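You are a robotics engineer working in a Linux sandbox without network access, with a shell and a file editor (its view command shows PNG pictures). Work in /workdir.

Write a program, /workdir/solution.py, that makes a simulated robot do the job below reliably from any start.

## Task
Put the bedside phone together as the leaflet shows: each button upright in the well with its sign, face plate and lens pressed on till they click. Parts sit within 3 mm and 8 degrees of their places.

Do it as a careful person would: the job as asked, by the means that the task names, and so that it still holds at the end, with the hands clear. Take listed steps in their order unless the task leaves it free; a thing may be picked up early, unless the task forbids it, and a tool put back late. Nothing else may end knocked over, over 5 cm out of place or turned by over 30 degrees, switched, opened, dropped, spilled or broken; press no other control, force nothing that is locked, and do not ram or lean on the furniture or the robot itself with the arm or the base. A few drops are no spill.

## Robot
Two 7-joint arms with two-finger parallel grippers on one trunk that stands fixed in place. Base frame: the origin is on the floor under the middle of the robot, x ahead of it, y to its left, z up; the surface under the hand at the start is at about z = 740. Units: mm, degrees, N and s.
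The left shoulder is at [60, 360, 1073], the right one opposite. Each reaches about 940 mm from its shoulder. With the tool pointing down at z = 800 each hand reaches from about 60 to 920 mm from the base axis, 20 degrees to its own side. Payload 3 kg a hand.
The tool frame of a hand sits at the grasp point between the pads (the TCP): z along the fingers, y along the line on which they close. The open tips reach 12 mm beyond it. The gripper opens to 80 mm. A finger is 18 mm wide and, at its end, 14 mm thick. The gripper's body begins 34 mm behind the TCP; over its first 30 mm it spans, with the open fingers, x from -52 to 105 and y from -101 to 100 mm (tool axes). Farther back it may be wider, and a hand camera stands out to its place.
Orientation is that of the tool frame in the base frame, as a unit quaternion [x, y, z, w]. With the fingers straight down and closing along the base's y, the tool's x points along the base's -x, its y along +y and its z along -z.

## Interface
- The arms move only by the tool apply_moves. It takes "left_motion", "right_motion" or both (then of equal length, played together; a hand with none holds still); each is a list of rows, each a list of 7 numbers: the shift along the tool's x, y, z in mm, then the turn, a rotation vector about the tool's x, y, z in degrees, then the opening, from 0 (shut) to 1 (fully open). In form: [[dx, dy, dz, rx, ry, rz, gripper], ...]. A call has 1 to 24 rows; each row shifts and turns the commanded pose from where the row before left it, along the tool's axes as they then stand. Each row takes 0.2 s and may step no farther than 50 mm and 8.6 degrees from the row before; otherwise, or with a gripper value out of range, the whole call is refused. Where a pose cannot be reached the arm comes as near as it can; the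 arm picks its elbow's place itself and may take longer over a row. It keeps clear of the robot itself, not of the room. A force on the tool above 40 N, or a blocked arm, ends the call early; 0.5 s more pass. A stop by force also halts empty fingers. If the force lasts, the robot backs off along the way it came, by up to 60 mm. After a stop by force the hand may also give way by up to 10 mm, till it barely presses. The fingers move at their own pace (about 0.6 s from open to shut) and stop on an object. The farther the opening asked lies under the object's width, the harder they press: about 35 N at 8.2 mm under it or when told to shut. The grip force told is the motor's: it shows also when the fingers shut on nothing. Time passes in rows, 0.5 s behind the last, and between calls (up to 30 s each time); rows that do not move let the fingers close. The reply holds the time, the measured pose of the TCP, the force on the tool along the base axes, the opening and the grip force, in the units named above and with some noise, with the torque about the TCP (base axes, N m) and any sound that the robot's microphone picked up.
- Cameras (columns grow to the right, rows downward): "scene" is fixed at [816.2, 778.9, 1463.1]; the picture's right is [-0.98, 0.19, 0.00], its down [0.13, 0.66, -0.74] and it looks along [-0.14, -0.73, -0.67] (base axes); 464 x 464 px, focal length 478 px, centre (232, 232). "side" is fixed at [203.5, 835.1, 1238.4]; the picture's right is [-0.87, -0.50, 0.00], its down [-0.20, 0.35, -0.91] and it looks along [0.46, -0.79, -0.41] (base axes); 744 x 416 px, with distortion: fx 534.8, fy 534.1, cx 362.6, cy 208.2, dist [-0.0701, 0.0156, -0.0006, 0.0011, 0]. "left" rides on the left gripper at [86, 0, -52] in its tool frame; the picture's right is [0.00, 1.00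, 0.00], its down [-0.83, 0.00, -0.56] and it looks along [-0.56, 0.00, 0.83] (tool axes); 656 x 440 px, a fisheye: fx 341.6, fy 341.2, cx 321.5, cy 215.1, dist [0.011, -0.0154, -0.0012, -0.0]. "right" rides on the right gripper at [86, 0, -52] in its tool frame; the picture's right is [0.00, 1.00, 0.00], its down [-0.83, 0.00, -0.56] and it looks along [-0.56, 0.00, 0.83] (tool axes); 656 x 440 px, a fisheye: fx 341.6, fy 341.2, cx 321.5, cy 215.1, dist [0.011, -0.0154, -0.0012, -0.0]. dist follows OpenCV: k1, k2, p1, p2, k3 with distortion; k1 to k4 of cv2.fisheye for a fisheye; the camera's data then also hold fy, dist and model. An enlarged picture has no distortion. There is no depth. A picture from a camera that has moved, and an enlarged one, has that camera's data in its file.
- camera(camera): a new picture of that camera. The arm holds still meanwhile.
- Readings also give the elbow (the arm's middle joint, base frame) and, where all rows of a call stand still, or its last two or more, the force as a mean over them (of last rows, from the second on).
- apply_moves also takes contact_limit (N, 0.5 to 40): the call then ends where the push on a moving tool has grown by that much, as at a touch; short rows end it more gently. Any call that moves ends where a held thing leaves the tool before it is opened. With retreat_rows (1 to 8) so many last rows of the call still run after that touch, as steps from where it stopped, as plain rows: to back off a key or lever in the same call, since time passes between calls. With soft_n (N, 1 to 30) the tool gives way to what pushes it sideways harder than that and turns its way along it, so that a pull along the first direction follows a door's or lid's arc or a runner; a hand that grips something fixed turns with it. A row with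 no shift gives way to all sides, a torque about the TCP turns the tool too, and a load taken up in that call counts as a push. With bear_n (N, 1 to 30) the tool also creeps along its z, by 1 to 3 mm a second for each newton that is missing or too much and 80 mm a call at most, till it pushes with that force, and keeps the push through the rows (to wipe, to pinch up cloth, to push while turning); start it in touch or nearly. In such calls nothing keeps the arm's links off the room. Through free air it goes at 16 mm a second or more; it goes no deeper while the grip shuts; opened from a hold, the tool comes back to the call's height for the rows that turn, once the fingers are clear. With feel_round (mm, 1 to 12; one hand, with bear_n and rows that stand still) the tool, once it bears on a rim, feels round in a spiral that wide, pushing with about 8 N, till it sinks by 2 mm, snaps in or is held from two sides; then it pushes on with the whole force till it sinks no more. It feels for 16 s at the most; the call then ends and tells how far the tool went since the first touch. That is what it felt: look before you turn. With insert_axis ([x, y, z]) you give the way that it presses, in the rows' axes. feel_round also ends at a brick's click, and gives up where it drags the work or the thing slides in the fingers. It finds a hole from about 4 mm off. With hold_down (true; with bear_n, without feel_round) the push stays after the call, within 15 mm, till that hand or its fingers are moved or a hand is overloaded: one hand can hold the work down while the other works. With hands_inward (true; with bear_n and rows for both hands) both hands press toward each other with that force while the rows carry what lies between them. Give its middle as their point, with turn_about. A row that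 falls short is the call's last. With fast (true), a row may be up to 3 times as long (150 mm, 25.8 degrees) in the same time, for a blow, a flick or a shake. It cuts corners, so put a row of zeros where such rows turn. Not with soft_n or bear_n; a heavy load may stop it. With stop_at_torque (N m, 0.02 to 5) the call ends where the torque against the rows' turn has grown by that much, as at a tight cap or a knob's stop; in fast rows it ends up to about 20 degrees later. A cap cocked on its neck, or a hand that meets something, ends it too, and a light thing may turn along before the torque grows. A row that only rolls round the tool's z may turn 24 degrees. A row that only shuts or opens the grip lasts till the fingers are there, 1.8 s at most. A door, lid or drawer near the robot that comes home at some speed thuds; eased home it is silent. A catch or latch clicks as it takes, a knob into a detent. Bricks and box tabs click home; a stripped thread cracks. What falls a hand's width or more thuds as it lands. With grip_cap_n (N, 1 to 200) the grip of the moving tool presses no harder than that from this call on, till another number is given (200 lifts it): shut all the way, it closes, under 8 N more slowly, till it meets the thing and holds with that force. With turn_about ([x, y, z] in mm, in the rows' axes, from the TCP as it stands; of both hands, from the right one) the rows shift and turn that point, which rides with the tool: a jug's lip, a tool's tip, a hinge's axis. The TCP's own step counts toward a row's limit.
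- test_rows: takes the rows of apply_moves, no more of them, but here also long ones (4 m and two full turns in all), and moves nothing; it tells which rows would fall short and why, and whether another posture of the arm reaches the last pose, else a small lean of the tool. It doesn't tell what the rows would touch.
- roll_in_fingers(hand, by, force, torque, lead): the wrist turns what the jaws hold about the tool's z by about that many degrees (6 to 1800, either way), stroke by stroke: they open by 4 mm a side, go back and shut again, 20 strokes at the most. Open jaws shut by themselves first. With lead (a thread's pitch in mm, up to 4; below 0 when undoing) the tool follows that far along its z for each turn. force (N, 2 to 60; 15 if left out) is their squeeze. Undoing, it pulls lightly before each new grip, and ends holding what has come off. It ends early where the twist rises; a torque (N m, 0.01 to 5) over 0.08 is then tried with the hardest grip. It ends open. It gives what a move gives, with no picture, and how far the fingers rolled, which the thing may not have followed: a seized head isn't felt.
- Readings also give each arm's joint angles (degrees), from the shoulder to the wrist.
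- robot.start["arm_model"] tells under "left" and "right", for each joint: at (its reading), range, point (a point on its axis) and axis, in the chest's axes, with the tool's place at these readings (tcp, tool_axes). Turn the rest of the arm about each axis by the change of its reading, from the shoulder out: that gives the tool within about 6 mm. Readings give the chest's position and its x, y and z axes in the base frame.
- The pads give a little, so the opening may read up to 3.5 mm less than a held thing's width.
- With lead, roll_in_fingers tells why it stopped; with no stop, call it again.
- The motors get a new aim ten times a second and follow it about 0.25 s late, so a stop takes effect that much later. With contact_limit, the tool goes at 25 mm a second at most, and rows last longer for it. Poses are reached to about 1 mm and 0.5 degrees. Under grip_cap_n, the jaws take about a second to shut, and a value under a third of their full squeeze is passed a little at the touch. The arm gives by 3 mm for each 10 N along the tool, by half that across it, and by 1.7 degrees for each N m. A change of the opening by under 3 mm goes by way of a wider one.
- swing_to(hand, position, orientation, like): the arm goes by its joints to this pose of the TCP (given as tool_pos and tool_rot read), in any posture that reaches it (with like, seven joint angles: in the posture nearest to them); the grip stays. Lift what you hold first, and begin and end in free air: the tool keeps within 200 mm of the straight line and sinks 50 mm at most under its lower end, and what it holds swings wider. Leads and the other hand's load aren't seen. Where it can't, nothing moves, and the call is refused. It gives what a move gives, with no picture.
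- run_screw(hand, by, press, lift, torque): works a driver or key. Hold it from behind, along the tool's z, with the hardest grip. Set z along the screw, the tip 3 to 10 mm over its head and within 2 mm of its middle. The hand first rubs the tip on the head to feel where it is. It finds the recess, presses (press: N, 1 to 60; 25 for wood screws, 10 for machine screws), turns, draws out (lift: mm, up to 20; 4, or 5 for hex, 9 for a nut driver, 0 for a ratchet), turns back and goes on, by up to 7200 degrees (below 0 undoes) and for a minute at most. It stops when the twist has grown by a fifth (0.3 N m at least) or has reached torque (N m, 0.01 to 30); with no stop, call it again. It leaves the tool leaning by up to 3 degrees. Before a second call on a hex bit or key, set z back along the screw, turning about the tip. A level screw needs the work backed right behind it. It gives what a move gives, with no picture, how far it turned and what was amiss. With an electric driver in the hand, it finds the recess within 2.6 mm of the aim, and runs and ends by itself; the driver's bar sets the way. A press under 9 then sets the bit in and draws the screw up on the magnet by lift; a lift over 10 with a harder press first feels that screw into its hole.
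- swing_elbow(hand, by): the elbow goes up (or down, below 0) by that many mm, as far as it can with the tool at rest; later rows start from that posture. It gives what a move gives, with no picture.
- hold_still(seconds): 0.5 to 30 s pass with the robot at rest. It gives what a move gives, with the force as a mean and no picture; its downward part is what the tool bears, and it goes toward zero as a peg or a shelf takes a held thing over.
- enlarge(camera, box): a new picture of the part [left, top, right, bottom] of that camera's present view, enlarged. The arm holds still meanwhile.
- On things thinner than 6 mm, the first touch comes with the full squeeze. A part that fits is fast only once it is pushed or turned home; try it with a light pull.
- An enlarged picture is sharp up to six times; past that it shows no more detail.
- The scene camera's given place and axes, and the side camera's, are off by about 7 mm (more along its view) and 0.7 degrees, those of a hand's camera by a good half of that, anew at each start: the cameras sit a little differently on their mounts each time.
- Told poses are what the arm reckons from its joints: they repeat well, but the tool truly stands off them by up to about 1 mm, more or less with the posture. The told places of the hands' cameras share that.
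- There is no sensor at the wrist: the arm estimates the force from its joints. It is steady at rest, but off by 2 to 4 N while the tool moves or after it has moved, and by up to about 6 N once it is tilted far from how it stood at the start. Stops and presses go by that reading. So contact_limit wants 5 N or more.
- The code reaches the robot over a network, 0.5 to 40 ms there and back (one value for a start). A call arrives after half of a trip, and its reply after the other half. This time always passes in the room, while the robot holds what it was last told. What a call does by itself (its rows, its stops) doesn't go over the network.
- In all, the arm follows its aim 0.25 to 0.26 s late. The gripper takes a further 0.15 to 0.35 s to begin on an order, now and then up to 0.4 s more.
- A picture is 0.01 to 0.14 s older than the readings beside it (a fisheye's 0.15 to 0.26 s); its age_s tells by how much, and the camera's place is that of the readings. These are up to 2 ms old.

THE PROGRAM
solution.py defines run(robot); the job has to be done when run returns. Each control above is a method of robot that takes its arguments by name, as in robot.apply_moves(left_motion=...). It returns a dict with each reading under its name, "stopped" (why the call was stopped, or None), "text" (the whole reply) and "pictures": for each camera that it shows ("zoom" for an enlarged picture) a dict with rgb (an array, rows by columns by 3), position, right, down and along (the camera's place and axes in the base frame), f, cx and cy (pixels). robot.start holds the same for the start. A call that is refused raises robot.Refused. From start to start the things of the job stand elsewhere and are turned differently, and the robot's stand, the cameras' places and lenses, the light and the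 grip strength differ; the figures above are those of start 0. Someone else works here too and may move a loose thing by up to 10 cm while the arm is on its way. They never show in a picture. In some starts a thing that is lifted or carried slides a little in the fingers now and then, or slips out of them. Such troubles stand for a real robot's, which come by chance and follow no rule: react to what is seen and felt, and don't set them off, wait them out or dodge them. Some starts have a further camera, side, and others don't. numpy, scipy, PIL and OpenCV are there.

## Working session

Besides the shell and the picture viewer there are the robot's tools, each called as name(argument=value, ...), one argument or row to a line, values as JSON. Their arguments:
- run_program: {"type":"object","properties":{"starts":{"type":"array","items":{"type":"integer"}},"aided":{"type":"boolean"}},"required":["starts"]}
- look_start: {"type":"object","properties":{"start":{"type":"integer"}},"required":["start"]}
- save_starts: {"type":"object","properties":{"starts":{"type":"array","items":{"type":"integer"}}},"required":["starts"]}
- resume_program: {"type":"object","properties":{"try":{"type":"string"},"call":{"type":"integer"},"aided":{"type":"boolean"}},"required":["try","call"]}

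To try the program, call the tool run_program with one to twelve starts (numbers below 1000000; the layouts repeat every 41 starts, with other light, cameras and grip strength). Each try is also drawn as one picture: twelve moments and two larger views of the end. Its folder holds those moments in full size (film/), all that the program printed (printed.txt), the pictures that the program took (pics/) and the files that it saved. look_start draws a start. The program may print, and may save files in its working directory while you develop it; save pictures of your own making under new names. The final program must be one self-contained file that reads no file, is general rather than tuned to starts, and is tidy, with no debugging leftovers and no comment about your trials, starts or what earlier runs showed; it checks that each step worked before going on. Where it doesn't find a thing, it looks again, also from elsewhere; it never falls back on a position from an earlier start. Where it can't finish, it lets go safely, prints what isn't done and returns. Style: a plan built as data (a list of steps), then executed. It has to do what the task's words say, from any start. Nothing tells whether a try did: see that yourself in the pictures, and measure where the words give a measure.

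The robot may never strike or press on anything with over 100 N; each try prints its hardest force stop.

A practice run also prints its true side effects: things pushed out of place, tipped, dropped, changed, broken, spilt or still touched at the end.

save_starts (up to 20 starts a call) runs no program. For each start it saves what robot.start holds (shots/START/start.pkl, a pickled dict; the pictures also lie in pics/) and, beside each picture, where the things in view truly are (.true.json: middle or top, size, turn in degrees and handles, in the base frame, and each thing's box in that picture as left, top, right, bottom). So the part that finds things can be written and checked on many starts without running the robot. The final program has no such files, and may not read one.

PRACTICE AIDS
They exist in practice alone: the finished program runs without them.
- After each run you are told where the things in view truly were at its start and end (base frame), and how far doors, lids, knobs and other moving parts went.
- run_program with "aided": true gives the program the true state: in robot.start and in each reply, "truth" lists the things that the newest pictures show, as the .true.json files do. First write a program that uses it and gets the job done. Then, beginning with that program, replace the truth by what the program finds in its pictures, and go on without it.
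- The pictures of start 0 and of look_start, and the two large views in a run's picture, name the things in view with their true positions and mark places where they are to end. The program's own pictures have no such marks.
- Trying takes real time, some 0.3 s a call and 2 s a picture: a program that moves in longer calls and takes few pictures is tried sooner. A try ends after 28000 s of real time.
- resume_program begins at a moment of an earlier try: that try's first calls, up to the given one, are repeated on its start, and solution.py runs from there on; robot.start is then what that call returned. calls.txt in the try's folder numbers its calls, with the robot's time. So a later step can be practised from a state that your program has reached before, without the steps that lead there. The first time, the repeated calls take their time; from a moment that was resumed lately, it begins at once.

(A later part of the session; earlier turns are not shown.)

```bash
cd /workdir && ls && wc -l src/*.py dev/* && cat src/00_head.py src/10_geometry.py src/20_kit.py src/25_parts.py
```

```text
dev
pics
runs
shots
solution.py
src
start0
    16 src/00_head.py
   145 src/10_geometry.py
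    26 src/20_kit.py
    51 src/25_parts.py
   130 src/30_views.py
    93 src/35_finding.py
    86 src/37_spotting.py
   101 src/38_reading.py
   154 src/40_arm.py
   183 src/50_bench.py
    83 src/55_planning.py
   101 src/60_hands.py
    14 dev/a.py
    42 dev/ba0.py
    22 dev/d1.py
    19 dev/d2.py
    21 dev/d3.py
    46 dev/head.py
     2 dev/lg
    30 dev/lib.py
    19 dev/m2.py
    15 dev/m3.py
    22 dev/m4.py
    24 dev/m5.py
    42 dev/measure.py
    33 dev/mksigns.py
  1849 dev/signs.pkl
    14 dev/state.py
    11 dev/t1.py
    24 dev/t2.py
    14 dev/t3.py
    36 dev/t_survey.py
    54 dev/util.py
    10 dev/v.py
    28 dev/w_log.py
  3560 total
"""Puts the bedside phone together as its leaflet shows."""

import functools
import itertools
from dataclasses import dataclass, field

import cv2
import numpy as np
from numpy.linalg import inv, norm
from scipy import ndimage
from scipy.optimize import least_squares
from scipy.spatial.transform import Rotation

UP = np.array([0.0, 0.0, 1.0])


# ---------------------------------------------------------------- geometry

def frame(position=(0, 0, 0), yaw=0.0, pitch=0.0, roll=0.0):
    """A 4 x 4 pose from a position and turns (degrees) about z, the new y and the new x."""
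    pose = np.eye(4)
    pose[:3, :3] = Rotation.from_euler("ZYX", [yaw, pitch, roll], degrees=True).as_matrix()
    pose[:3, 3] = position
    return pose


def nudge(step):
    """A pose from a shift (mm) and a rotation vector (degrees)."""
    pose = np.eye(4)
    pose[:3, :3] = cv2.Rodrigues(np.radians(np.asarray(step[3:6], float)))[0]
    pose[:3, 3] = step[:3]
    return pose


def step_of(pose):
    """The shift and rotation vector of a pose."""
    return np.r_[pose[:3, 3], Rotation.from_matrix(pose[:3, :3]).as_rotvec(degrees=True)]


def shifted(pose, x=0.0, y=0.0, z=0.0):
    """The pose moved along the axes of the robot's base."""
    moved = pose.copy()
    moved[:3, 3] += (x, y, z)
    return moved


def at_height(pose, z):
    return shifted(pose, z=z - pose[2, 3])


def carry(pose, points):
    return np.asarray(points, float) @ pose[:3, :3].T + pose[:3, 3]


def heading(pose):
    return np.degrees(np.arctan2(pose[1, 0], pose[0, 0]))


def lean(pose):
    return np.degrees(np.arccos(np.clip(pose[2, 2], -1, 1)))


def wrap(angle, period=360.0):
    return (angle + period / 2) % period - period / 2


def unit(vectors):
    return vectors / (norm(vectors, axis=-1, keepdims=True) + 1e-12)


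def ring(length, width, radius, z, x=0.0, y=0.0, inset=0.0):
    """The corners of a level rectangle with rounded corners, anticlockwise."""
    pieces = 0 if radius == 0 else 2 if radius < 3 else 8
    corners = []
    for quarter, (sx, sy) in enumerate(((1, 1), (-1, 1), (-1, -1), (1, -1))):
        for angle in np.radians(90 * quarter + np.linspace(0, 90, pieces + 1)):
            corners.append((x + sx * (length / 2 - radius) + (radius - inset) * np.cos(angle),
                            y + sy * (width / 2 - radius) + (radius - inset) * np.sin(angle), z))
    corners = np.array(corners)
    return corners[norm(corners - np.roll(corners, 1, 0), axis=1) > 1e-6]


class Solid:
    """A convex body: rings of equally many corners, stacked from the bottom up."""

    def __init__(self, *rings):
        self.rings = np.array(rings)
        along = np.roll(self.rings, -1, 1) - self.rings
        self.sides = unit(np.cross(along[:-1], np.diff(self.rings, axis=0)))
        self.normals = np.vstack([self.sides.reshape(-1, 3), -UP, UP])
        anchors = np.vstack([self.rings[:-1].reshape(-1, 3), self.rings[0, 0], self.rings[-1, 0]])
        self.offsets = (self.normals * anchors).sum(1)

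    def edges(self):
        """Each edge as its two ends and the normals of its two faces."""
        levels, count = self.rings.shape[:2]
        faces = np.concatenate([[[-UP] * count], self.sides, [[UP] * count]])
        for level, k in itertools.product(range(levels), range(count)):
            corner = self.rings[level, k]
            yield corner, self.rings[level, (k + 1) % count], faces[level, k], faces[level + 1, k]
            if level + 1 < levels:
                yield corner, self.rings[level + 1, k], self.sides[level, k - 1], self.sides[level, k]

    def distance(self, points):
        return (points @ self.normals.T - self.offsets).max(-1)

    def hides(self, points, eye, margin):
        """Which points the body, grown by the margin, hides from the eye."""
        room = self.offsets + margin - points @ self.normals.T
        rate = (eye - points) @ self.normals.T
        crossing = room / np.where(np.abs(rate) < 1e-9, 1e-9, rate)
        enters = np.where(rate <= -1e-9, crossing, 0).max(1).clip(0)
        leaves = np.where(rate > -1e-9, crossing, 1).min(1).clip(None, 1)
        return enters < leaves


def block(length, width, radius, bottom, top, bevel=0.0, x=0.0, y=0.0):
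    """An upright prism with rounded corners and a bevelled top."""
    rings = [ring(length, width, radius, bottom, x, y), ring(length, width, radius, top - bevel, x, y)]
    if bevel:
        rings.append(ring(length, width, radius, top, x, y, bevel))
    return Solid(*rings)


class Shape:
    """Solids and the rims of openings, with points spread along all their edges."""

    def __init__(self, solids, rims=(), spacing=1.0):
        self.solids, self.spacing = solids, spacing
        self.corners = np.vstack([solid.rings.reshape(-1, 3) for solid in solids])
        self.middle = (self.corners.min(0) + self.corners.max(0)) / 2
        self.size = np.ptp(self.corners, axis=0)
        edges = [edge for solid in solids for edge in solid.edges()]
        edges += [(a, b, UP, -UP) for rim in rims for a, b in zip(rim, np.roll(rim, -1, 0))]
        rows = []
        for a, b, one, other in edges:
            count = max(1, round(norm(b - a) / spacing))
            rows += [(a + (b - a) * (k + 0.5) / count, unit(b - a), one, other) for k in range(count)]
        self.points, self.tangents, self.one_face, self.other_face = np.transpose(rows, (1, 0, 2))
        self.sharp = (self.one_face * self.other_face).sum(1) < np.where(np.abs(self.tangents[:, 2]) < 0.1, 0.8, 0.3)

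    def distance(self, pose, points):
        local = carry(inv(pose), points)
        return np.min([solid.distance(local) for solid in self.solids], axis=0)

    def hides(self, pose, points, eye, margin):
        back = inv(pose)
        points, eye = carry(back, points), carry(back, eye)
        return np.any([solid.hides(points, eye, margin) for solid in self.solids], axis=0)

    def outline(self, pose, view, screens=()):
        """Points and directions, in the shape's own frame, of the edges that a view shows."""
        sight = carry(inv(pose), view.eye) - self.points
        one, other = (sight * self.one_face).sum(1) > 0, (sight * self.other_face).sum(1) > 0
        index = np.flatnonzero((one != other) | (one & self.sharp))
        index = index[view.shows(carry(pose, self.points[index]))]
        for shape, place, margin in [(self, pose, -0.03), *screens]:
            index = index[~shape.hides(place, carry(pose, self.points[index]), view.eye, margin)]
        return self.points[index], self.tangents[index]


# ---------------------------------------------------------------- the kit
# Every part has its origin in the middle of its underside, x toward the top of the phone and z up.

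DECK = 30.0
WELL_FLOOR = 20.0
KEY_ROWS = {58: ("red", "green", "blue"), -2: "123", -26: "456", -50: "789", -74: "*0#"}
WELLS = {sign: (x, y) for x, signs in KEY_ROWS.items() for sign, y in zip(signs, (-8, -36, -64))}
PLATE_PLACE = (-9, -36)
CRADLE_Y = 64

BASE = Shape([block(206, 200, 0, 0, DECK), block(7.4, 30, 1.1, DECK, DECK + 6.3, 0.7, 90.4, -36)],
             [ring(19, 23, 1, DECK, *well) for well in WELLS.values()]
             + [ring(54.4, 54.4, 7.2, DECK, 68, CRADLE_Y), ring(50.4, 46.4, 7.2, DECK, -68, CRADLE_Y),
                ring(13, 13, 1, DECK, 25, CRADLE_Y), ring(37.4, 37.4, 18.7, DECK, -14, CRADLE_Y)], 2.0)
BUTTON = Shape([block(18, 22, 1.2, 1.2, 9.5), block(15, 19, 2, 9.5, 22.1, 1.4)])
PLATE = Shape([block(170, 100, 0, 0, 3), block(16, 90, 1.8, 3, 17.4, 1.4, 37)],
              [ring(16.9, 20.9, 2, 3, x - PLATE_PLACE[0], y - PLATE_PLACE[1]) for x, y in WELLS.values()], 2.0)
LENS = Shape([block(14.8, 37.8, 0, 0, 11.8)])
SOUNDER = Shape([block(36, 36, 18, 1.2, 20, 1)])
PLUNGER = Shape([block(12, 12, 1.4, 1.2, 25, 1.2)])
HANDSET = Shape([block(51, 51, 11, 1.5, 23.5, x=68), block(47, 43, 11, 1.5, 23.5, x=-68),
                 block(180, 38, 14, 23.5, 40, 5)], spacing=2.0)
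LEAFLET = Shape([Solid(ring(0.5, 426, 0, 0), ring(0.5, 426, 0, 267, 142))], spacing=4.0)
EASEL = Shape([Solid(ring(170, 440, 0, 0, 82), ring(10, 440, 0, 275, 148))], spacing=30.0)


@dataclass(frozen=True, eq=False)
class Kind:
    """How parts of one shape are handled."""

    shape: Shape
    period: float    # the turn (degrees) after which the shape looks the same
    handle: tuple    # the middle of the top of what the fingers take
    depth: float     # how far the fingertips reach down from there
    widths: dict     # its width between the fingers, by the hand's yaw to it
    entry: float     # how far above its seat it begins to go in
    slack: float = 8  # how far the fingers open to let it go


KEY = Kind(BUTTON, 180, (0, 0, 22.1), 6, {0: 19, 90: 15}, 10)
SHEET = Kind(PLATE, 360, (37, 0, 17.4), 9, {90: 16}, 12.1, 3)
CAP = Kind(LENS, 180, (0, 0, 11.8), 8, {0: 37.8}, 6.3)
DISC = Kind(SOUNDER, 30, (0, 0, 20), 8, dict.fromkeys(range(0, 180, 30), 36), 10)
PEG = Kind(PLUNGER, 90, (0, 0, 25), 9, {0: 12, 90: 12}, 12)
RECEIVER = Kind(HANDSET, 360, (4, 0, 40), 17, {0: 38}, 7.5)


@dataclass(eq=False)
class Part:
    """One part of the kit and what is known of it."""

    name: str
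    kind: Kind
    seat: tuple                # its place on the base
    period: float              # the turn (degrees) after which it is right again
    pose: np.ndarray = None    # where it was last seen
    lost_at: np.ndarray = None
    seated: bool = False

    @property
    def shape(self):
        return self.kind.shape

    def lose(self, point):
        self.pose, self.lost_at, self.seated = None, point, False


def kit():
    parts = [Part(sign, KEY, (*well, WELL_FLOOR), 360 if sign.isdigit() else 180) for sign, well in WELLS.items()]
    parts += [Part("face plate", SHEET, (*PLATE_PLACE, DECK), 360),
              Part("lens", CAP, (90.4, -36, DECK), 180),
              Part("sounder", DISC, (-14, CRADLE_Y, 20), 30),
              Part("plunger", PEG, (25, CRADLE_Y, 18), 90),
              Part("handset", RECEIVER, (0, CRADLE_Y, 22.5), 360)]
    return {part.name: part for part in parts}
```

```bash
cd /workdir && cat src/30_views.py src/35_finding.py
```

```text
# ---------------------------------------------------------------- pictures

class View:
    """A hand camera's picture, with the pose of the camera corrected for its mount."""

    def __init__(self, picture, mount=np.zeros(7)):
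        self.rgb = np.asarray(picture["rgb"], np.float32)
        self.told_focal = np.array([picture["f"], picture.get("fy", picture["f"])], float)
        self.centre = np.array([picture["cx"], picture["cy"]], float)
        self.fisheye = picture["dist"] if picture.get("model") == "fisheye" else None
        axes = np.column_stack([picture["right"], picture["down"], picture["along"]])
        self.told = frame(picture["position"])
        self.told[:3, :3] = Rotation.from_matrix(axes).as_matrix()
        self.tones = cv2.GaussianBlur(16 * np.sqrt(self.rgb + 8), (0, 0), 1.0)
        self.set_mount(mount)

    def set_mount(self, mount):
        """mount: the camera's shift and turn off its told pose, and the error of its focal length in per cent."""
        self.pose = self.told @ nudge(mount)
        self.focal = self.told_focal * (1 + mount[6] / 100)
        self.eye = self.pose[:3, 3]

    def project(self, points):
        local = (np.asarray(points, float) - self.eye) @ self.pose[:3, :3]
        if self.fisheye is None:
            return local[..., :2] / np.maximum(local[..., 2:], 1e-3) * self.focal + self.centre
        radius = norm(local[..., :2], axis=-1, keepdims=True) + 1e-9
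        angle = np.minimum(np.arctan2(radius, local[..., 2:]), 1.5)
        bent = angle * np.polyval([*self.fisheye[::-1], 1], angle ** 2)
        return local[..., :2] / radius * bent * self.focal + self.centre

    def shows(self, points, border=4):
        pixels = self.project(points)
        return ((pixels > border) & (pixels < np.array(self.rgb.shape[1::-1]) - 1 - border)).all(-1)

    def slide(self, points, z):
        """The points moved along their lines of sight to a height."""
        return self.eye + (points - self.eye) * (z - self.eye[2]) / (points[..., 2:] - self.eye[2])

    def colours(self, points):
        return sample(self.rgb, self.project(points))


def sample(image, pixels):
    """The image at a table of pixel positions."""
    pixels = np.asarray(pixels, np.float32)
    table = pixels.reshape(len(pixels), -1, 2)
    values = cv2.remap(image, table, None, cv2.INTER_LINEAR, borderMode=cv2.BORDER_REPLICATE)
    return values.reshape(pixels.shape[:-1] + image.shape[2:])


def grid(length, width, pitch, z=0.0):
    """Points of a level rectangle, laid out as seen from above with x upward."""
    xs, ys = (pitch * ((round(side / pitch) - 1) / 2 - np.arange(round(side / pitch))) for side in (length, width))
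    return np.stack(np.broadcast_arrays(xs[:, None], ys[None, :], z), -1)


class EdgeScan:
    """How strongly a picture changes across each expected edge, within a reach (mm) to both sides."""

    def __init__(self, view, shape, pose, reach, screens=()):
        self.view = view
        self.points, tangents = shape.outline(pose, view, screens)
        self.count = len(self.points)
        if not self.count:
            return
        world = carry(pose, self.points)
        self.pixels = view.project(world)
        along = view.project(world + tangents @ pose[:3, :3].T) - self.pixels
        self.across = unit(along[:, ::-1] * (1, -1))
        self.scale = np.median(view.focal[0] / norm(world - view.eye, axis=1))
        pitch = max(0.75, reach * self.scale / 30)
        steps = int(np.ceil(reach * self.scale / pitch)) + 3
        offsets = np.arange(-steps, steps + 1) * pitch
        lines = self.pixels[:, None] + offsets[None, :, None] * self.across[:, None]
        tones = np.mean([sample(view.tones, lines + side * shape.spacing * along[:, None])
                         for side in np.linspace(-0.45, 0.45, 7)], axis=0)
        slope = norm(ndimage.gaussian_filter1d(tones, 1.0, axis=1, order=1), axis=2)
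        grain = max(np.percentile(slope, 30), 0.1)
        before, here, after = slope[:, :-2], slope[:, 1:-1], slope[:, 2:]
        crest = (here >= before) & (here > after)
        fine = np.where(crest, (before - after) / (2 * (before - 2 * here + after) - 1e-9), 0)
        self.offsets = (offsets[1:-1] + fine * pitch) / self.scale
        self.strength = crest * here ** 2 / (here ** 2 + min(4 * grain, 4.0) ** 2)
        self.strength *= (here / (ndimage.maximum_filter1d(here, 9, axis=1) + 1e-9)) ** 2

    def shift(self, pose):
        """How far (mm) a pose puts each point across its edge."""
        return ((self.view.project(carry(pose, self.points)) - self.pixels) * self.across).sum(1) / self.scale

    def match(self, pose, blur):
        """For each point: the offset of the picture's edge near it, and the trust in that."""
        blur = max(blur, 0.7 / self.scale)
        weights = self.strength * np.exp(-0.5 * ((self.offsets - self.shift(pose)[:, None]) / blur) ** 2)
        favour = weights ** 2 + 1e-12
        return (favour * self.offsets).sum(1) / favour.sum(1), weights.max(1)


FLAT = (50, 50, 0, 0, 0, 50)


def fit(views, shape, pose, freedom=FLAT, reach=2.0, screens=(), expected=None):
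    """Moves a shape onto its edges in the views. Returns the pose and the share of edges that were met.

    freedom: how far it may plausibly be from the expected pose, along (mm) and about (degrees) its own axes.
    """
    freedom = np.array(freedom, float)
    free = np.flatnonzero(freedom)
    pivot, back = frame(shape.middle), frame(-shape.middle)
    home = inv((pose if expected is None else expected) @ pivot)
    probes = [pivot @ nudge(0.01 * np.eye(6)[axis]) @ back for axis in free]
    for span, blurs in ((2 * reach, np.geomspace(reach / 2, 0.25, 9)), (1.0, (0.25, 0.2, 0.15, 0.12))):
        scans = [scan for scan in (EdgeScan(view, shape, pose, span, screens) for view in views) if scan.count]
        if sum(scan.count for scan in scans) < 10:
            return pose, 0.0
        for blur in blurs:
            normal = np.diag(freedom[free] ** -2)
            pull = -normal @ step_of(home @ pose @ pivot)[free]
            for scan in scans:
                now = scan.shift(pose)
                target, trust = scan.match(pose, blur)
                slopes = np.column_stack([(scan.shift(pose @ probe) - now) / 0.01 for probe in probes])
                weighted = slopes.T * trust / (2 * blur) ** 2
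                normal, pull = normal + weighted @ slopes, pull + weighted @ (target - now)
            step = np.zeros(6)
            step[free] = np.linalg.solve(normal, pull)
            pose = pose @ pivot @ nudge(step) @ back
    return pose, np.concatenate([scan.match(pose, 0.25)[1] for scan in scans]).mean()


# ---------------------------------------------------------------- finding things

def edge_maps(view, scale, pitch):
    """For eight directions: how clearly an edge runs across it near each pixel of a reduced picture."""
    zoom = min(1.0, 2.0 / (scale * pitch))
    tones = cv2.resize(view.tones, None, fx=zoom, fy=zoom, interpolation=cv2.INTER_AREA)
    du, dv = (cv2.Sobel(tones, cv2.CV_32F, *order, scale=1 / 8) for order in ((1, 0), (0, 1)))
    slopes = np.array([norm(du * np.cos(a) + dv * np.sin(a), axis=2) for a in np.arange(8) * np.pi / 8])
    slopes = np.clip(slopes - 1.5 * np.roll(slopes, 4, axis=0), 0, None)
    return ndimage.maximum_filter(slopes / (slopes + 2.5), (1, 2, 2)), zoom


def search(view, shape, poses, radius, pitch=1.0, keep=3, screens=()):
    """Tries the poses at level shifts within a radius, and fits the best. Returns (pose, share), best first."""
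    scale = view.focal[0] / norm(carry(poses[0], shape.middle) - view.eye)
    maps, zoom = edge_maps(view, scale, pitch)
    shifts = grid(2 * radius + pitch, 2 * radius + pitch, pitch).reshape(-1, 3)
    trials = []
    for pose in poses:
        points, tangents = shape.outline(pose, view, screens)
        if len(points) < 20:
            continue
        skip = 1 + len(points) // 250
        world, tangents = carry(pose, points[::skip]), tangents[::skip] @ pose[:3, :3].T
        along = view.project(world + tangents) - view.project(world)
        bins = np.round(np.arctan2(along[:, 0], -along[:, 1]) * 8 / np.pi).astype(int) % 8
        pixels = (view.project(world + shifts[:, None]) * zoom).astype(int).clip(0, np.array(maps.shape[:0:-1]) - 1)
        scores = maps[bins, pixels[..., 1], pixels[..., 0]].mean(1)
        trials.append((scores.max(), shifted(pose, *shifts[scores.argmax()])))
    trials.sort(key=lambda trial: -trial[0])
    fits = [fit([view], shape, pose, reach=1.5 * pitch, screens=screens) for _, pose in trials[:keep]]
    return sorted(fits, key=lambda found: -found[1])


def blobs(mask, points, least, most):
    """The points of each patch of a mask whose area (mm2) lies between two bounds."""
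    labels, count = ndimage.label(mask)
    areas = np.bincount(labels.ravel(), minlength=count + 1) * norm(points[0, 0] - points[0, 1]) ** 2
    return [points[labels == label] for label in range(1, count + 1) if least <= areas[label] <= most]


def box_of(points):
    """The pose (x along the longer side), length and width of the rectangle round level points."""
    middle, (length, width), angle = cv2.minAreaRect(points[:, :2].astype(np.float32))
    return frame((*middle, points[0, 2]), angle + 90 * (width > length)), max(length, width), min(length, width)


def spot_base(view, table):
    """Rough poses of dark squares of the base's size, the likeliest first."""
    points = grid(900, 1300, 4, table + DECK) + (750, 0, 0)
    red = np.log(view.colours(points)[..., 0] + 5)
    seen = view.shows(points)
    found = []
    for darker in (0.5, 0.8):
        dark = ndimage.binary_closing(seen & (red < np.percentile(red[seen], 70) - darker), iterations=2)
        for patch in blobs(ndimage.binary_opening(dark, np.ones((25, 25))), points, 25000, 70000):
            pose, length, width = box_of(patch)
            found.append((abs(length - 220) + abs(width - 210), frame((*pose[:2, 3], table), wrap(heading(pose), 90))))
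    return [pose for _, pose in sorted(found, key=lambda item: item[0])]


LOOSE = (10, 10, 10, 2, 2, 5)


def find_base(view, rough, radius, turns=(-4, -2, 0, 2, 4)):
    found = search(view, BASE, [rough @ frame(yaw=turn) for turn in turns], radius, 2.5, keep=1)
    if not found:
        return rough, 0.0
    return fit([view], BASE, fit([view], BASE, found[0][0], LOOSE, 4.0)[0], LOOSE, 1.5)


def calibrate(sightings, landmarks=()):
    """The camera's mount and the base's pose that agree best with what the camera saw.

    sightings: (view, fitted pose of the base); landmarks: (view, shape, fitted pose, known pose).
    """
    seen = [(view, BASE, pose, None) for view, pose in sightings] + list(landmarks)
    scans = [EdgeScan(view, shape, pose, 1.0) for view, shape, pose, _ in seen]
    matches = [(*scan.match(pose, 0.25), known) for scan, (_, _, pose, known) in zip(scans, seen)]
    level = frame(sightings[0][1][:3, 3], heading(sightings[0][1]))
    spread = np.array([5, 5, 5, 0.5, 0.5, 0.5, 1, 30, 30, 30, 0.1, 0.1, 5])

    def errors(unknown):
        misses = []
        for scan, (target, trust, known) in zip(scans, matches):
            scan.view.set_mount(unknown[:7])
            misses.append((scan.shift(level @ nudge(unknown[7:]) if known is None else known) - target) * trust)
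        return np.concatenate(misses + [10 * unknown / spread])

    best = least_squares(errors, np.zeros(13), method="lm").x
    return best[:7], level @ frame(best[7:10], best[12])
```

```bash
cd /workdir && cat src/37_spotting.py src/38_reading.py src/40_arm.py
```

```text
WOOD = np.array([200.0, 163.0, 112.0])
HUES = {"red": 2, "orange": 27, "yellow": 45, "green": 130, "blue": 218}


def paints_of(colours):
    """The name of the paint of each colour in a table."""
    hue, saturation, _ = cv2.split(cv2.cvtColor(colours.astype(np.float32), cv2.COLOR_RGB2HSV))
    nearest = np.abs(wrap(hue[..., None] - list(HUES.values()))).argmin(-1)
    return np.where(saturation > 0.36, np.array(list(HUES))[nearest], "grey")


def smooth_over(values, known, spread):
    """The known cells of a map, blurred and spread over the others."""
    weights = np.where(known, 1, 1e-4).astype(np.float32)
    values = np.where(known[..., None], values, np.median(values[known], axis=0)) * weights[..., None]
    return cv2.GaussianBlur(values, (0, 0), spread) / cv2.GaussianBlur(weights, (0, 0), spread)[..., None]


class TableMap:
    """A view laid out as a map: where the table is bare, and which paint covers it elsewhere."""

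    PITCH, HEIGHT = 1.5, 12.0

    def __init__(self, view, middle, radius, screens):
        self.points = grid(2 * radius, 2 * radius, self.PITCH, self.HEIGHT) + middle
        ground = view.slide(self.points.reshape(-1, 3), middle[2])
        self.seen = view.shows(self.points)
        for shape, pose, margin in screens:
            self.seen &= ~shape.hides(pose, ground, view.eye, margin).reshape(self.seen.shape)
        colours = cv2.GaussianBlur(view.colours(self.points), (0, 0), 0.8)
        logs, warmth = np.log(colours + 8), (colours[..., 0] - colours[..., 2]) * self.seen
        change = logs - np.median(logs[warmth >= np.percentile(warmth, 85)], axis=0)
        self.shade, green, blue = np.moveaxis(change, 2, 0)
        tinted = self.seen & (self.shade - green < 0.12)
        wood = tinted & (np.abs(self.shade - blue) < 0.22)
        for spread in (30, 15):
            change = logs - smooth_over(logs, wood & tinted, spread)
            red, green, blue = np.moveaxis(change, 2, 0)
            pale = blue - red > 0.15
            warm = ndimage.binary_closing((red - green > 0.3) | (red - blue + red.clip(None, 0.15) > 0.35))
            wood = ~ndimage.binary_dilation(pale | warm, iterations=2)
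        covered = pale | warm | ~self.seen
        self.bare = self.seen & wood
        self.table = ndimage.binary_fill_holes(self.bare & (self.shade > -0.9))
        self.things = self.seen & covered & ~ndimage.grey_opening(covered, 47, mode="constant", cval=1)
        self.paints = paints_of(np.exp(change) * WOOD)
        self.paints[pale & ~warm] = "grey"
        self.pale = self.seen & pale

    def holds(self, point, radius):
        """Whether the table reaches all round a point."""
        rim = point + radius * unit(ring(2, 2, 1, 0))
        cells = np.round((self.points[0, 0] - rim)[:, :2] / self.PITCH).astype(int)
        return 0 <= cells.min() and cells.max() < len(self.points) and self.table[tuple(cells.T)].all()

    def spots(self):
        """(point, paint, radius, length of its patch) for each place where a small part may lie."""
        patches, _ = ndimage.label(ndimage.binary_opening(self.things, iterations=2))
        found = []
        for paint in np.unique(self.paints[self.things]):
            depth = ndimage.distance_transform_edt((patches > 0) & (self.paints == paint)) * self.PITCH
            depth = ndimage.gaussian_filter(depth, 1.5) * (patches > 0)
            while depth.max() > 3:
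                cell = np.unravel_index(depth.argmax(), depth.shape)
                box, length, _ = box_of(self.points[patches == patches[cell]])
                found.append((box[:3, 3] if length < 48 else self.points[cell], str(paint), depth.max(), length))
                depth[(norm(self.points - self.points[cell], axis=2) < 21) | (patches == patches[cell]) & (length < 48)] = 0
        return found

    def slabs(self, shape, dark):
        """Rough poses of pale or dark rectangles of a large part's size that stand out from what is round them."""
        feature = (self.shade / -1.5).clip(0, 1) * (self.seen & ~self.bare) if dark else self.things & self.pale
        feature = cv2.blur(feature.astype(np.float32), (3, 3))[::3, ::3]
        patch, yaws = grid(238.5, 238.5, 3 * self.PITCH), range(0, 180, 6)
        scores = []
        for yaw in yaws:
            beyond = (np.abs(carry(frame(yaw=-yaw), patch)) - shape.size / 2)[..., :2].max(-1)
            inside, margin = beyond < -3, (beyond > 0) & (beyond < 12)
            scores.append(cv2.filter2D(feature, -1, inside / inside.sum() - margin / margin.sum(),
                                       borderType=cv2.BORDER_CONSTANT))
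        best = np.max(scores, axis=0)
        peaks = np.argwhere((best > 0.25) & (best == ndimage.maximum_filter(best, 25)))
        return [frame(self.points[3 * row, 3 * column], yaws[np.argmax(scores, axis=0)[row, column]])
                for row, column in sorted(peaks, key=lambda peak: -best[tuple(peak)])[:2]]


SIGNS = "123456789*0#"
SIGN_PITCH = 0.6
SIGN_ART = """
.................. .................. .................. .................. .................. ..................
.................. ......+####....... ......+####....... .........###...... .....#######...... .......####+......
.................. .....+######...... .....+######...... ........+###...... .....###++++...... ......######......
.......++++....... .....##+..##+..... .....##+..##+..... .......+####...... .....##........... .....+##..+#......
......+###+....... .....++...##+..... ..........##+..... .......##+##...... .....##........... .....##+..........
.....#####+....... .........+##+..... .........+##...... ......+#+.##...... .....######+...... .....##++#+.......
.....#+.##+....... .........###...... .......+###....... .....+#+..##...... .....#######+..... .....#######......
........##+....... .......+###....... ........++##...... .....##...##...... .....++...###..... .....##+..###.....
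........##+....... ......+##+........ ..........+#+..... ....+##+++##+..... ..........+##..... .....##...+##.....
........##+....... .....+##+......... .....++...+##..... ....+########+.... .....++...+##..... .....##+..+##.....
........##+....... .....###.......... .....##+..+#+..... .........+##...... ....+##+.+##+..... .....+##..##+.....
........##+....... ....+########..... .....+######...... ..........##...... .....#######...... ......######......
........##+....... ....+#######+..... .......++++....... ..........#+...... ......+###+....... .......+##+.......
........##+....... .................. .................. .................. .................. ..................
.....+++###++..... .......++....+.... .................. .....+............ ....+............. ..................
....+########+.... ...+#..#+#+.#+++.. ...+++.++...#+.... ....#+++++.++++... ....++++.#.++..... ..#..#+#+.+.#+++..
.....+++++++++.... ...+++.#+#.++..... ...+..++++..#..... ...++.+++#+#+++... .....++##..++..... ..#++#+##.+++..#..
.................. ..+##+.#.++++..... ...+..+++...#++... ...++.+#+#.++++... .....++#++.++..... ..++++++.##++..#..
.................. ..+..++#+++.++#... ...+++.++++.+..... ....++++++.++++... ...#++++.#++#++... ..++++.+.+#.++++..
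.................. .................. .................. .................. .................. ..................
.................. .................. .................. .................. .................. ..................
.....#######+..... ......+####+...... ......+###+....... .................. ......+####....... ..................
.....########..... .....+##+###...... .....+######...... .................. ......######...... ..................
..........##+..... .....##+..##+..... .....##+..##+..... .........+........ .....##+..##+..... .......++...#.....
.........+##...... .....##+..##+..... .....##...##+..... ........+#........ .....##...+#+..... .......#+..+#.....
.........##....... .....+##++##...... .....##...###..... ........+#........ .....##...+##..... .......#...##.....
........##+....... ......+####+...... .....##+.+###..... ....+...+#...++... .....##...+##..... ......+#+..#+.....
........##........ .....+##++##+..... .....+#######..... ...+##..+#..##+... .....##...+##..... ....+#########....
.......##+........ .....##...+##..... .......++.+#+..... .....##+##+##+.... .....##...+##..... .....+##+++#+.....
.......##+........ .....##...+##..... ..........##+..... ......+####+...... .....##+..##+..... ......#+..+#......
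......+##......... .....##+..###..... .....##+.+##...... .......####+...... .....+##.+##...... ......#...#+......
......+##......... .....+######...... .....+#####+...... .....+######+..... ......#####+...... ....+##+++##+.....
......+##......... .......+#++....... ......+###+....... ...+##+.+#.+##+... .......+##+....... ....#########+....
.................. .................. .................. ...++...+#...++... .................. .....#+..+#.......
.................. ...+++............ .................. ........+#........ .................. .....#+..+#.......
..#+++++++++++++.. ...+#+++.++++.+... +.#++++++.++++++#+ ........+#........ +#+#.#++++#+++#+#. .....#...#+.......
..#+++..+#+#.+++.. ....+.++.++.+.+... #+#++..#+..##..++. ........++........ #..++#++++#+++#.++ .....+...+........
..+..+++++.+.+++.. ....+.++.++.+++... +#+##.+#+..++..+.. .................. ++.++#++.++..+#+#. ..................
.......#.......... ....+..+++..+#.... +#.++.+.++.++.+#++ .................. .+++.+...+#++++.+. ..................
.................. .................. .................. .................. .................. ..................
"""
SIGN_INK = np.array([[".+#".index(dot) for dot in word] for word in SIGN_ART.split()],
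                    np.float32).reshape(2, 20, 6, 18).swapaxes(1, 2).reshape(12, 20, 18)


def read_sign(view, pose):
    """The sign on a key, or None if it isn't clear, and the key's pose turned so that the sign is upright."""
    face = view.colours(carry(pose, grid(13.2, 12.0, SIGN_PITCH / 3, KEY.handle[2]))).mean(-1)
    face = cv2.GaussianBlur(-face, (0, 0), 0.8)
    scores = []
    for sign, ink in zip(SIGNS, SIGN_INK):
        ink = cv2.resize(ink, None, fx=3, fy=3)
        scores.append(max((cv2.matchTemplate(face, np.rot90(ink, turn // 90), cv2.TM_CCOEFF_NORMED).max(), sign, turn)
                          for turn in (0, 180)))
    (second, *_), (best, sign, turn) = sorted(scores)[-2:]
    clear = best > 0.7 and 1 - best < 0.75 * (1 - second)
    return (sign, pose @ frame(yaw=turn)) if clear else (None, pose)


def paint_shares(view, shape, pose):
    """For each paint, how much of a part it covers."""
    points = np.stack([shape.middle + scale * (shape.points[::3] - shape.middle) for scale in (0.5, 0.7, 0.85)])
    paints = paints_of(view.colours(carry(pose, points)))
    return {paint: np.mean(paints == paint) for paint in HUES}


def name_of(view, kind, pose):
    """Which part a fitted shape is, or None if that isn't clear, and its pose."""
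    shares = paint_shares(view, kind.shape, pose)
    if kind is KEY:
        paint = max(("red", "green", "blue"), key=shares.get)
        return (paint, pose) if shares[paint] > 0.3 else read_sign(view, pose)
    if kind in (CAP, PEG) and shares["orange"] + shares["yellow"] < 0.25:
        return None, pose
    return {CAP: "lens", PEG: "plunger", DISC: "sounder", SHEET: "face plate", RECEIVER: "handset"}[kind], pose


def small_part_at(view, point, support, screens):
    """The kind and pose of the small part that stands at a point, or None."""
    found = []
    for kind in (KEY, CAP, DISC, PEG):
        poses = [frame((*point[:2], support), yaw) for yaw in np.arange(0, kind.period, 7.5)]
        found += [(share, kind, pose) for pose, share in search(view, kind.shape, poses, 12, screens=screens)]
        if kind is KEY and found and found[0][0] > 0.6:
            break
    share, kind, pose = max(found, key=lambda item: item[0], default=(0, None, None))
    return (kind, pose) if share > 0.5 else None


def large_part_at(view, kind, rough, radius, screens):
    """The pose of a large part near a rough one, the share of its edges met, and that share when turned round."""
    turns = np.arange(-radius, radius + 1, 6) / 2
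    found = [pair for end in (0, 180) for pair in
             search(view, kind.shape, [rough @ frame(yaw=end + turn) for turn in turns], radius, 2, 1, screens)]
    found = sorted(found, key=lambda pair: -pair[1]) + 2 * [(rough, 0.0)]
    return *found[0], found[1][1]


# ---------------------------------------------------------------- the arms
# A hand's pose is its tool frame turned over: z points up the fingers, x away from the camera.

TURN_OVER = np.diag([-1.0, 1.0, -1.0, 1.0])
UPPER_ARM, FOREARM, FOREARM_BEND = 326.6, 392.8, 12.1
EASY_SPAN = 705.0
WRIST_OFFSET, HAND_LENGTH = 88.0, 207.0
ROLL_MIDDLE, ROLL_RANGE = 45.0, 164.0
FULL_OPENING = 80.0
TIP = 12.2
MAX_ROWS = 24
HAND_BODY = Shape([Solid(ring(46, 202, 0, 34), ring(62, 206, 0, 125)), block(26, 70, 0, 58, 102, x=41),
                   Solid(ring(8, 30, 0, 44, -96), ring(40, 30, 0, 60, -92), ring(40, 30, 0, 85, -92)),
                   block(110, 110, 0, 110, 300)], spacing=8.0)
PADS = Shape([Solid(*(ring(width, thick, 0, z, 0, side * (FULL_OPENING + thick) / 2)
                      for width, thick, z in ((11.2, 9, -TIP), (17.5, 9, -9.1), (17.5, 8.6, 5.8))))
              for side in (-1, 1)], spacing=0.25)


@functools.lru_cache(maxsize=None)
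def fingers(opening):
    solids = []
    for side in (-1, 1):
        y = side * (opening / 2 + 7)
        solids.append(Solid(ring(11, 14, 0, -TIP, 0, y), ring(18, 14, 0, 3 - TIP, 0, y), ring(18, 14, 0, 7, 0, y)))
        solids.append(Solid(ring(18, 9, 0, 7, 0, y + 5 * side), ring(22, 14, 0, 34, 0, y + 16 * side)))
    return Shape(solids, spacing=3.0)


HAND_POINTS = np.vstack([HAND_BODY.points[::3], fingers(80).corners])


class Arm:
    """One arm with its gripper and hand camera."""

    def __init__(self, robot, name):
        self.robot, self.name, self.reply = robot, name, robot.start
        self.side = 1 if name == "left" else -1
        self.shoulder = np.add(robot.start["chest position"], robot.start["arm_model"][name]["point"][0])
        self.aim, self.grip = self.pose, FULL_OPENING
        self.mount = np.zeros(7)
        self.finder = View(robot.start["pictures"][name])
        self.camera = inv(self.pose) @ self.finder.told
        self.base, self.parked = None, False

    @property
    def pose(self):
        tool = frame(self.reply[self.name + "_tool_pos"])
        tool[:3, :3] = Rotation.from_quat(self.reply[self.name + "_tool_rot"]).as_matrix()
        return tool @ TURN_OVER

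    @property
    def opening(self):
        return self.reply[self.name + "_opening"]

    @property
    def force(self):
        return np.array(self.reply[self.name + "_wrist_force"])

    def stretch(self, pose):
        """The shoulder as seen from the wrist: in the hand's axes, how far across them, and how far in all."""
        back = (self.shoulder - pose[:3, 3]) @ pose[:3, :3] - HAND_LENGTH * UP
        out = norm(back[:2]) - WRIST_OFFSET
        return back, out, np.hypot(out, back[2])

    def strain(self, pose):
        """0 for a comfortable pose, more near the arm's limits, infinite beyond them."""
        back, out, span = self.stretch(pose)
        if not 250 < span < UPPER_ARM + FOREARM:
            return np.inf
        corner = np.arccos((FOREARM ** 2 + span ** 2 - UPPER_ARM ** 2) / (2 * FOREARM * span))
        bend = np.degrees(np.arctan2(out, back[2]) - corner) - FOREARM_BEND
        roll = wrap(np.degrees(np.arctan2(-back[1], -back[0])) - self.side * ROLL_MIDDLE)
        sway = np.degrees(np.arcsin(abs(unit(np.cross(pose[:3, 3] - self.shoulder, pose[:3, 2]))[2])))
        room = np.array([(UPPER_ARM + FOREARM - 2 - span) / 30, (bend - 5) / 20,
                         (ROLL_RANGE - 10 - sway / 2 - abs(roll)) / 15, (50 - sway) / 40])
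        return np.inf if room.min() < 0 else (np.clip(1 - room, 0, 1) ** 2).sum()

    def angles(self, pose):
        """Yaw, pitch and roll of a pose, the yaw unwound to where the wrist can turn."""
        angles = Rotation.from_matrix(pose[:3, :3]).as_euler("ZYX", degrees=True)
        away = pose[:3, 3] - self.shoulder
        middle = np.degrees(np.arctan2(away[1], away[0])) - self.side * ROLL_MIDDLE
        return np.r_[middle + wrap(angles[0] - middle), angles[1:]]

    def way(self, start, end, stride, turn=8.0):
        """Poses from start to end, a stride (mm) and a turn (degrees) apart, drawn in where the arm is too short."""
        first, last = (np.r_[pose[:3, 3], self.angles(pose)] for pose in (start, end))
        count = int(np.ceil(max(1, norm((last - first)[:3]) / stride, norm((last - first)[3:]) / turn)))
        poses = [frame(stop[:3], *stop[3:]) for stop in np.linspace(first, last, count + 1)[1:]]
        longest = max(EASY_SPAN, self.stretch(start)[2], self.stretch(end)[2]) + 0.5
        for pose in poses:
            while (excess := self.stretch(pose)[2] - longest) > 0.01:
                pose[:3, 3] += excess * unit((self.shoulder - pose[:3, 3]) * (1, 1, 0))
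        if max(norm((b - a)[:3, 3]) for a, b in zip([start] + poses, poses)) > 1.1 * stride:
            return self.way(start, end, stride, turn * 0.7)
        return poses

    def move(self, *legs, rest=2, **options):
        """Goes through legs, each a pose and a stride per row. Returns why it stopped early, or None."""
        poses = [self.aim]
        for pose, stride in legs:
            poses += [] if np.allclose(pose, poses[-1]) else self.way(poses[-1], pose, stride)
        poses += [poses[-1]] * rest
        for first in range(0, len(poses) - 1, MAX_ROWS):
            piece = poses[first:first + MAX_ROWS + 1]
            rows = [[*step_of(TURN_OVER @ inv(a) @ b @ TURN_OVER).round(4).tolist(), self.grip / FULL_OPENING]
                    for a, b in zip(piece, piece[1:])]
            self.reply = self.robot.apply_moves(**{self.name + "_motion": rows}, **options)
            self.aim = piece[-1]
            if self.reply["stopped"]:
                break
        miss = step_of(inv(self.aim) @ self.pose)
        lost = self.reply["stopped"] or norm(miss[:3]) > 4
        self.aim = self.aim @ nudge(miss if lost else miss / 2)
        return self.reply["stopped"]

        self.grip = min(opening, FULL_OPENING)
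        self.move(rest=3)

    def picture(self):
        return View(self.robot.camera(camera=self.name)["pictures"][self.name], self.mount)

    def close_up(self, points):
        """An enlarged picture that takes in the points as far as the camera sees them."""
        self.finder.told = self.pose @ self.camera
        self.finder.set_mount(self.mount)
        size = np.array(self.finder.rgb.shape[1::-1])
        pixels = np.clip(self.finder.project(points), 0, size)
        half = np.maximum(np.ptp(pixels, axis=0) / 2, 40)
        middle = np.clip((pixels.min(0) + pixels.max(0)) / 2, half, size - half)
        box = np.r_[middle - half, middle + half].round().astype(int).tolist()
        return View(self.robot.enlarge(camera=self.name, box=box)["pictures"]["zoom"], self.mount)

    def viewpoint(self, target, distance, slant=10.0, yaw=0.0):
        """A pose that looks at the target at a slant from upright, or from as near to there as the arm reaches."""
        forward = carry(frame(yaw=yaw), (1, 0, 0))
        eye = target + distance * (np.cos(np.radians(slant)) * UP - np.sin(np.radians(slant)) * forward)
        outward = unit((target - self.shoulder) * (1, 1, 0))
        for shift in sorted(range(-400, 200, 20), key=abs):
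            sight = target - eye - shift * outward
            pitch = np.clip(25 - np.degrees(np.arctan2(sight @ forward, -sight[2])), -25, 35)
            pose = frame(eye + shift * outward, yaw, pitch) @ frame(-self.camera[:3, 3])
            if self.strain(pose) < 0.5:
                return pose
        return None


def around(point, radius):
    """Points that span a ball."""
    return point + radius * np.vstack([np.eye(3), -np.eye(3), unit(ring(2, 2, 0, 0))])
```

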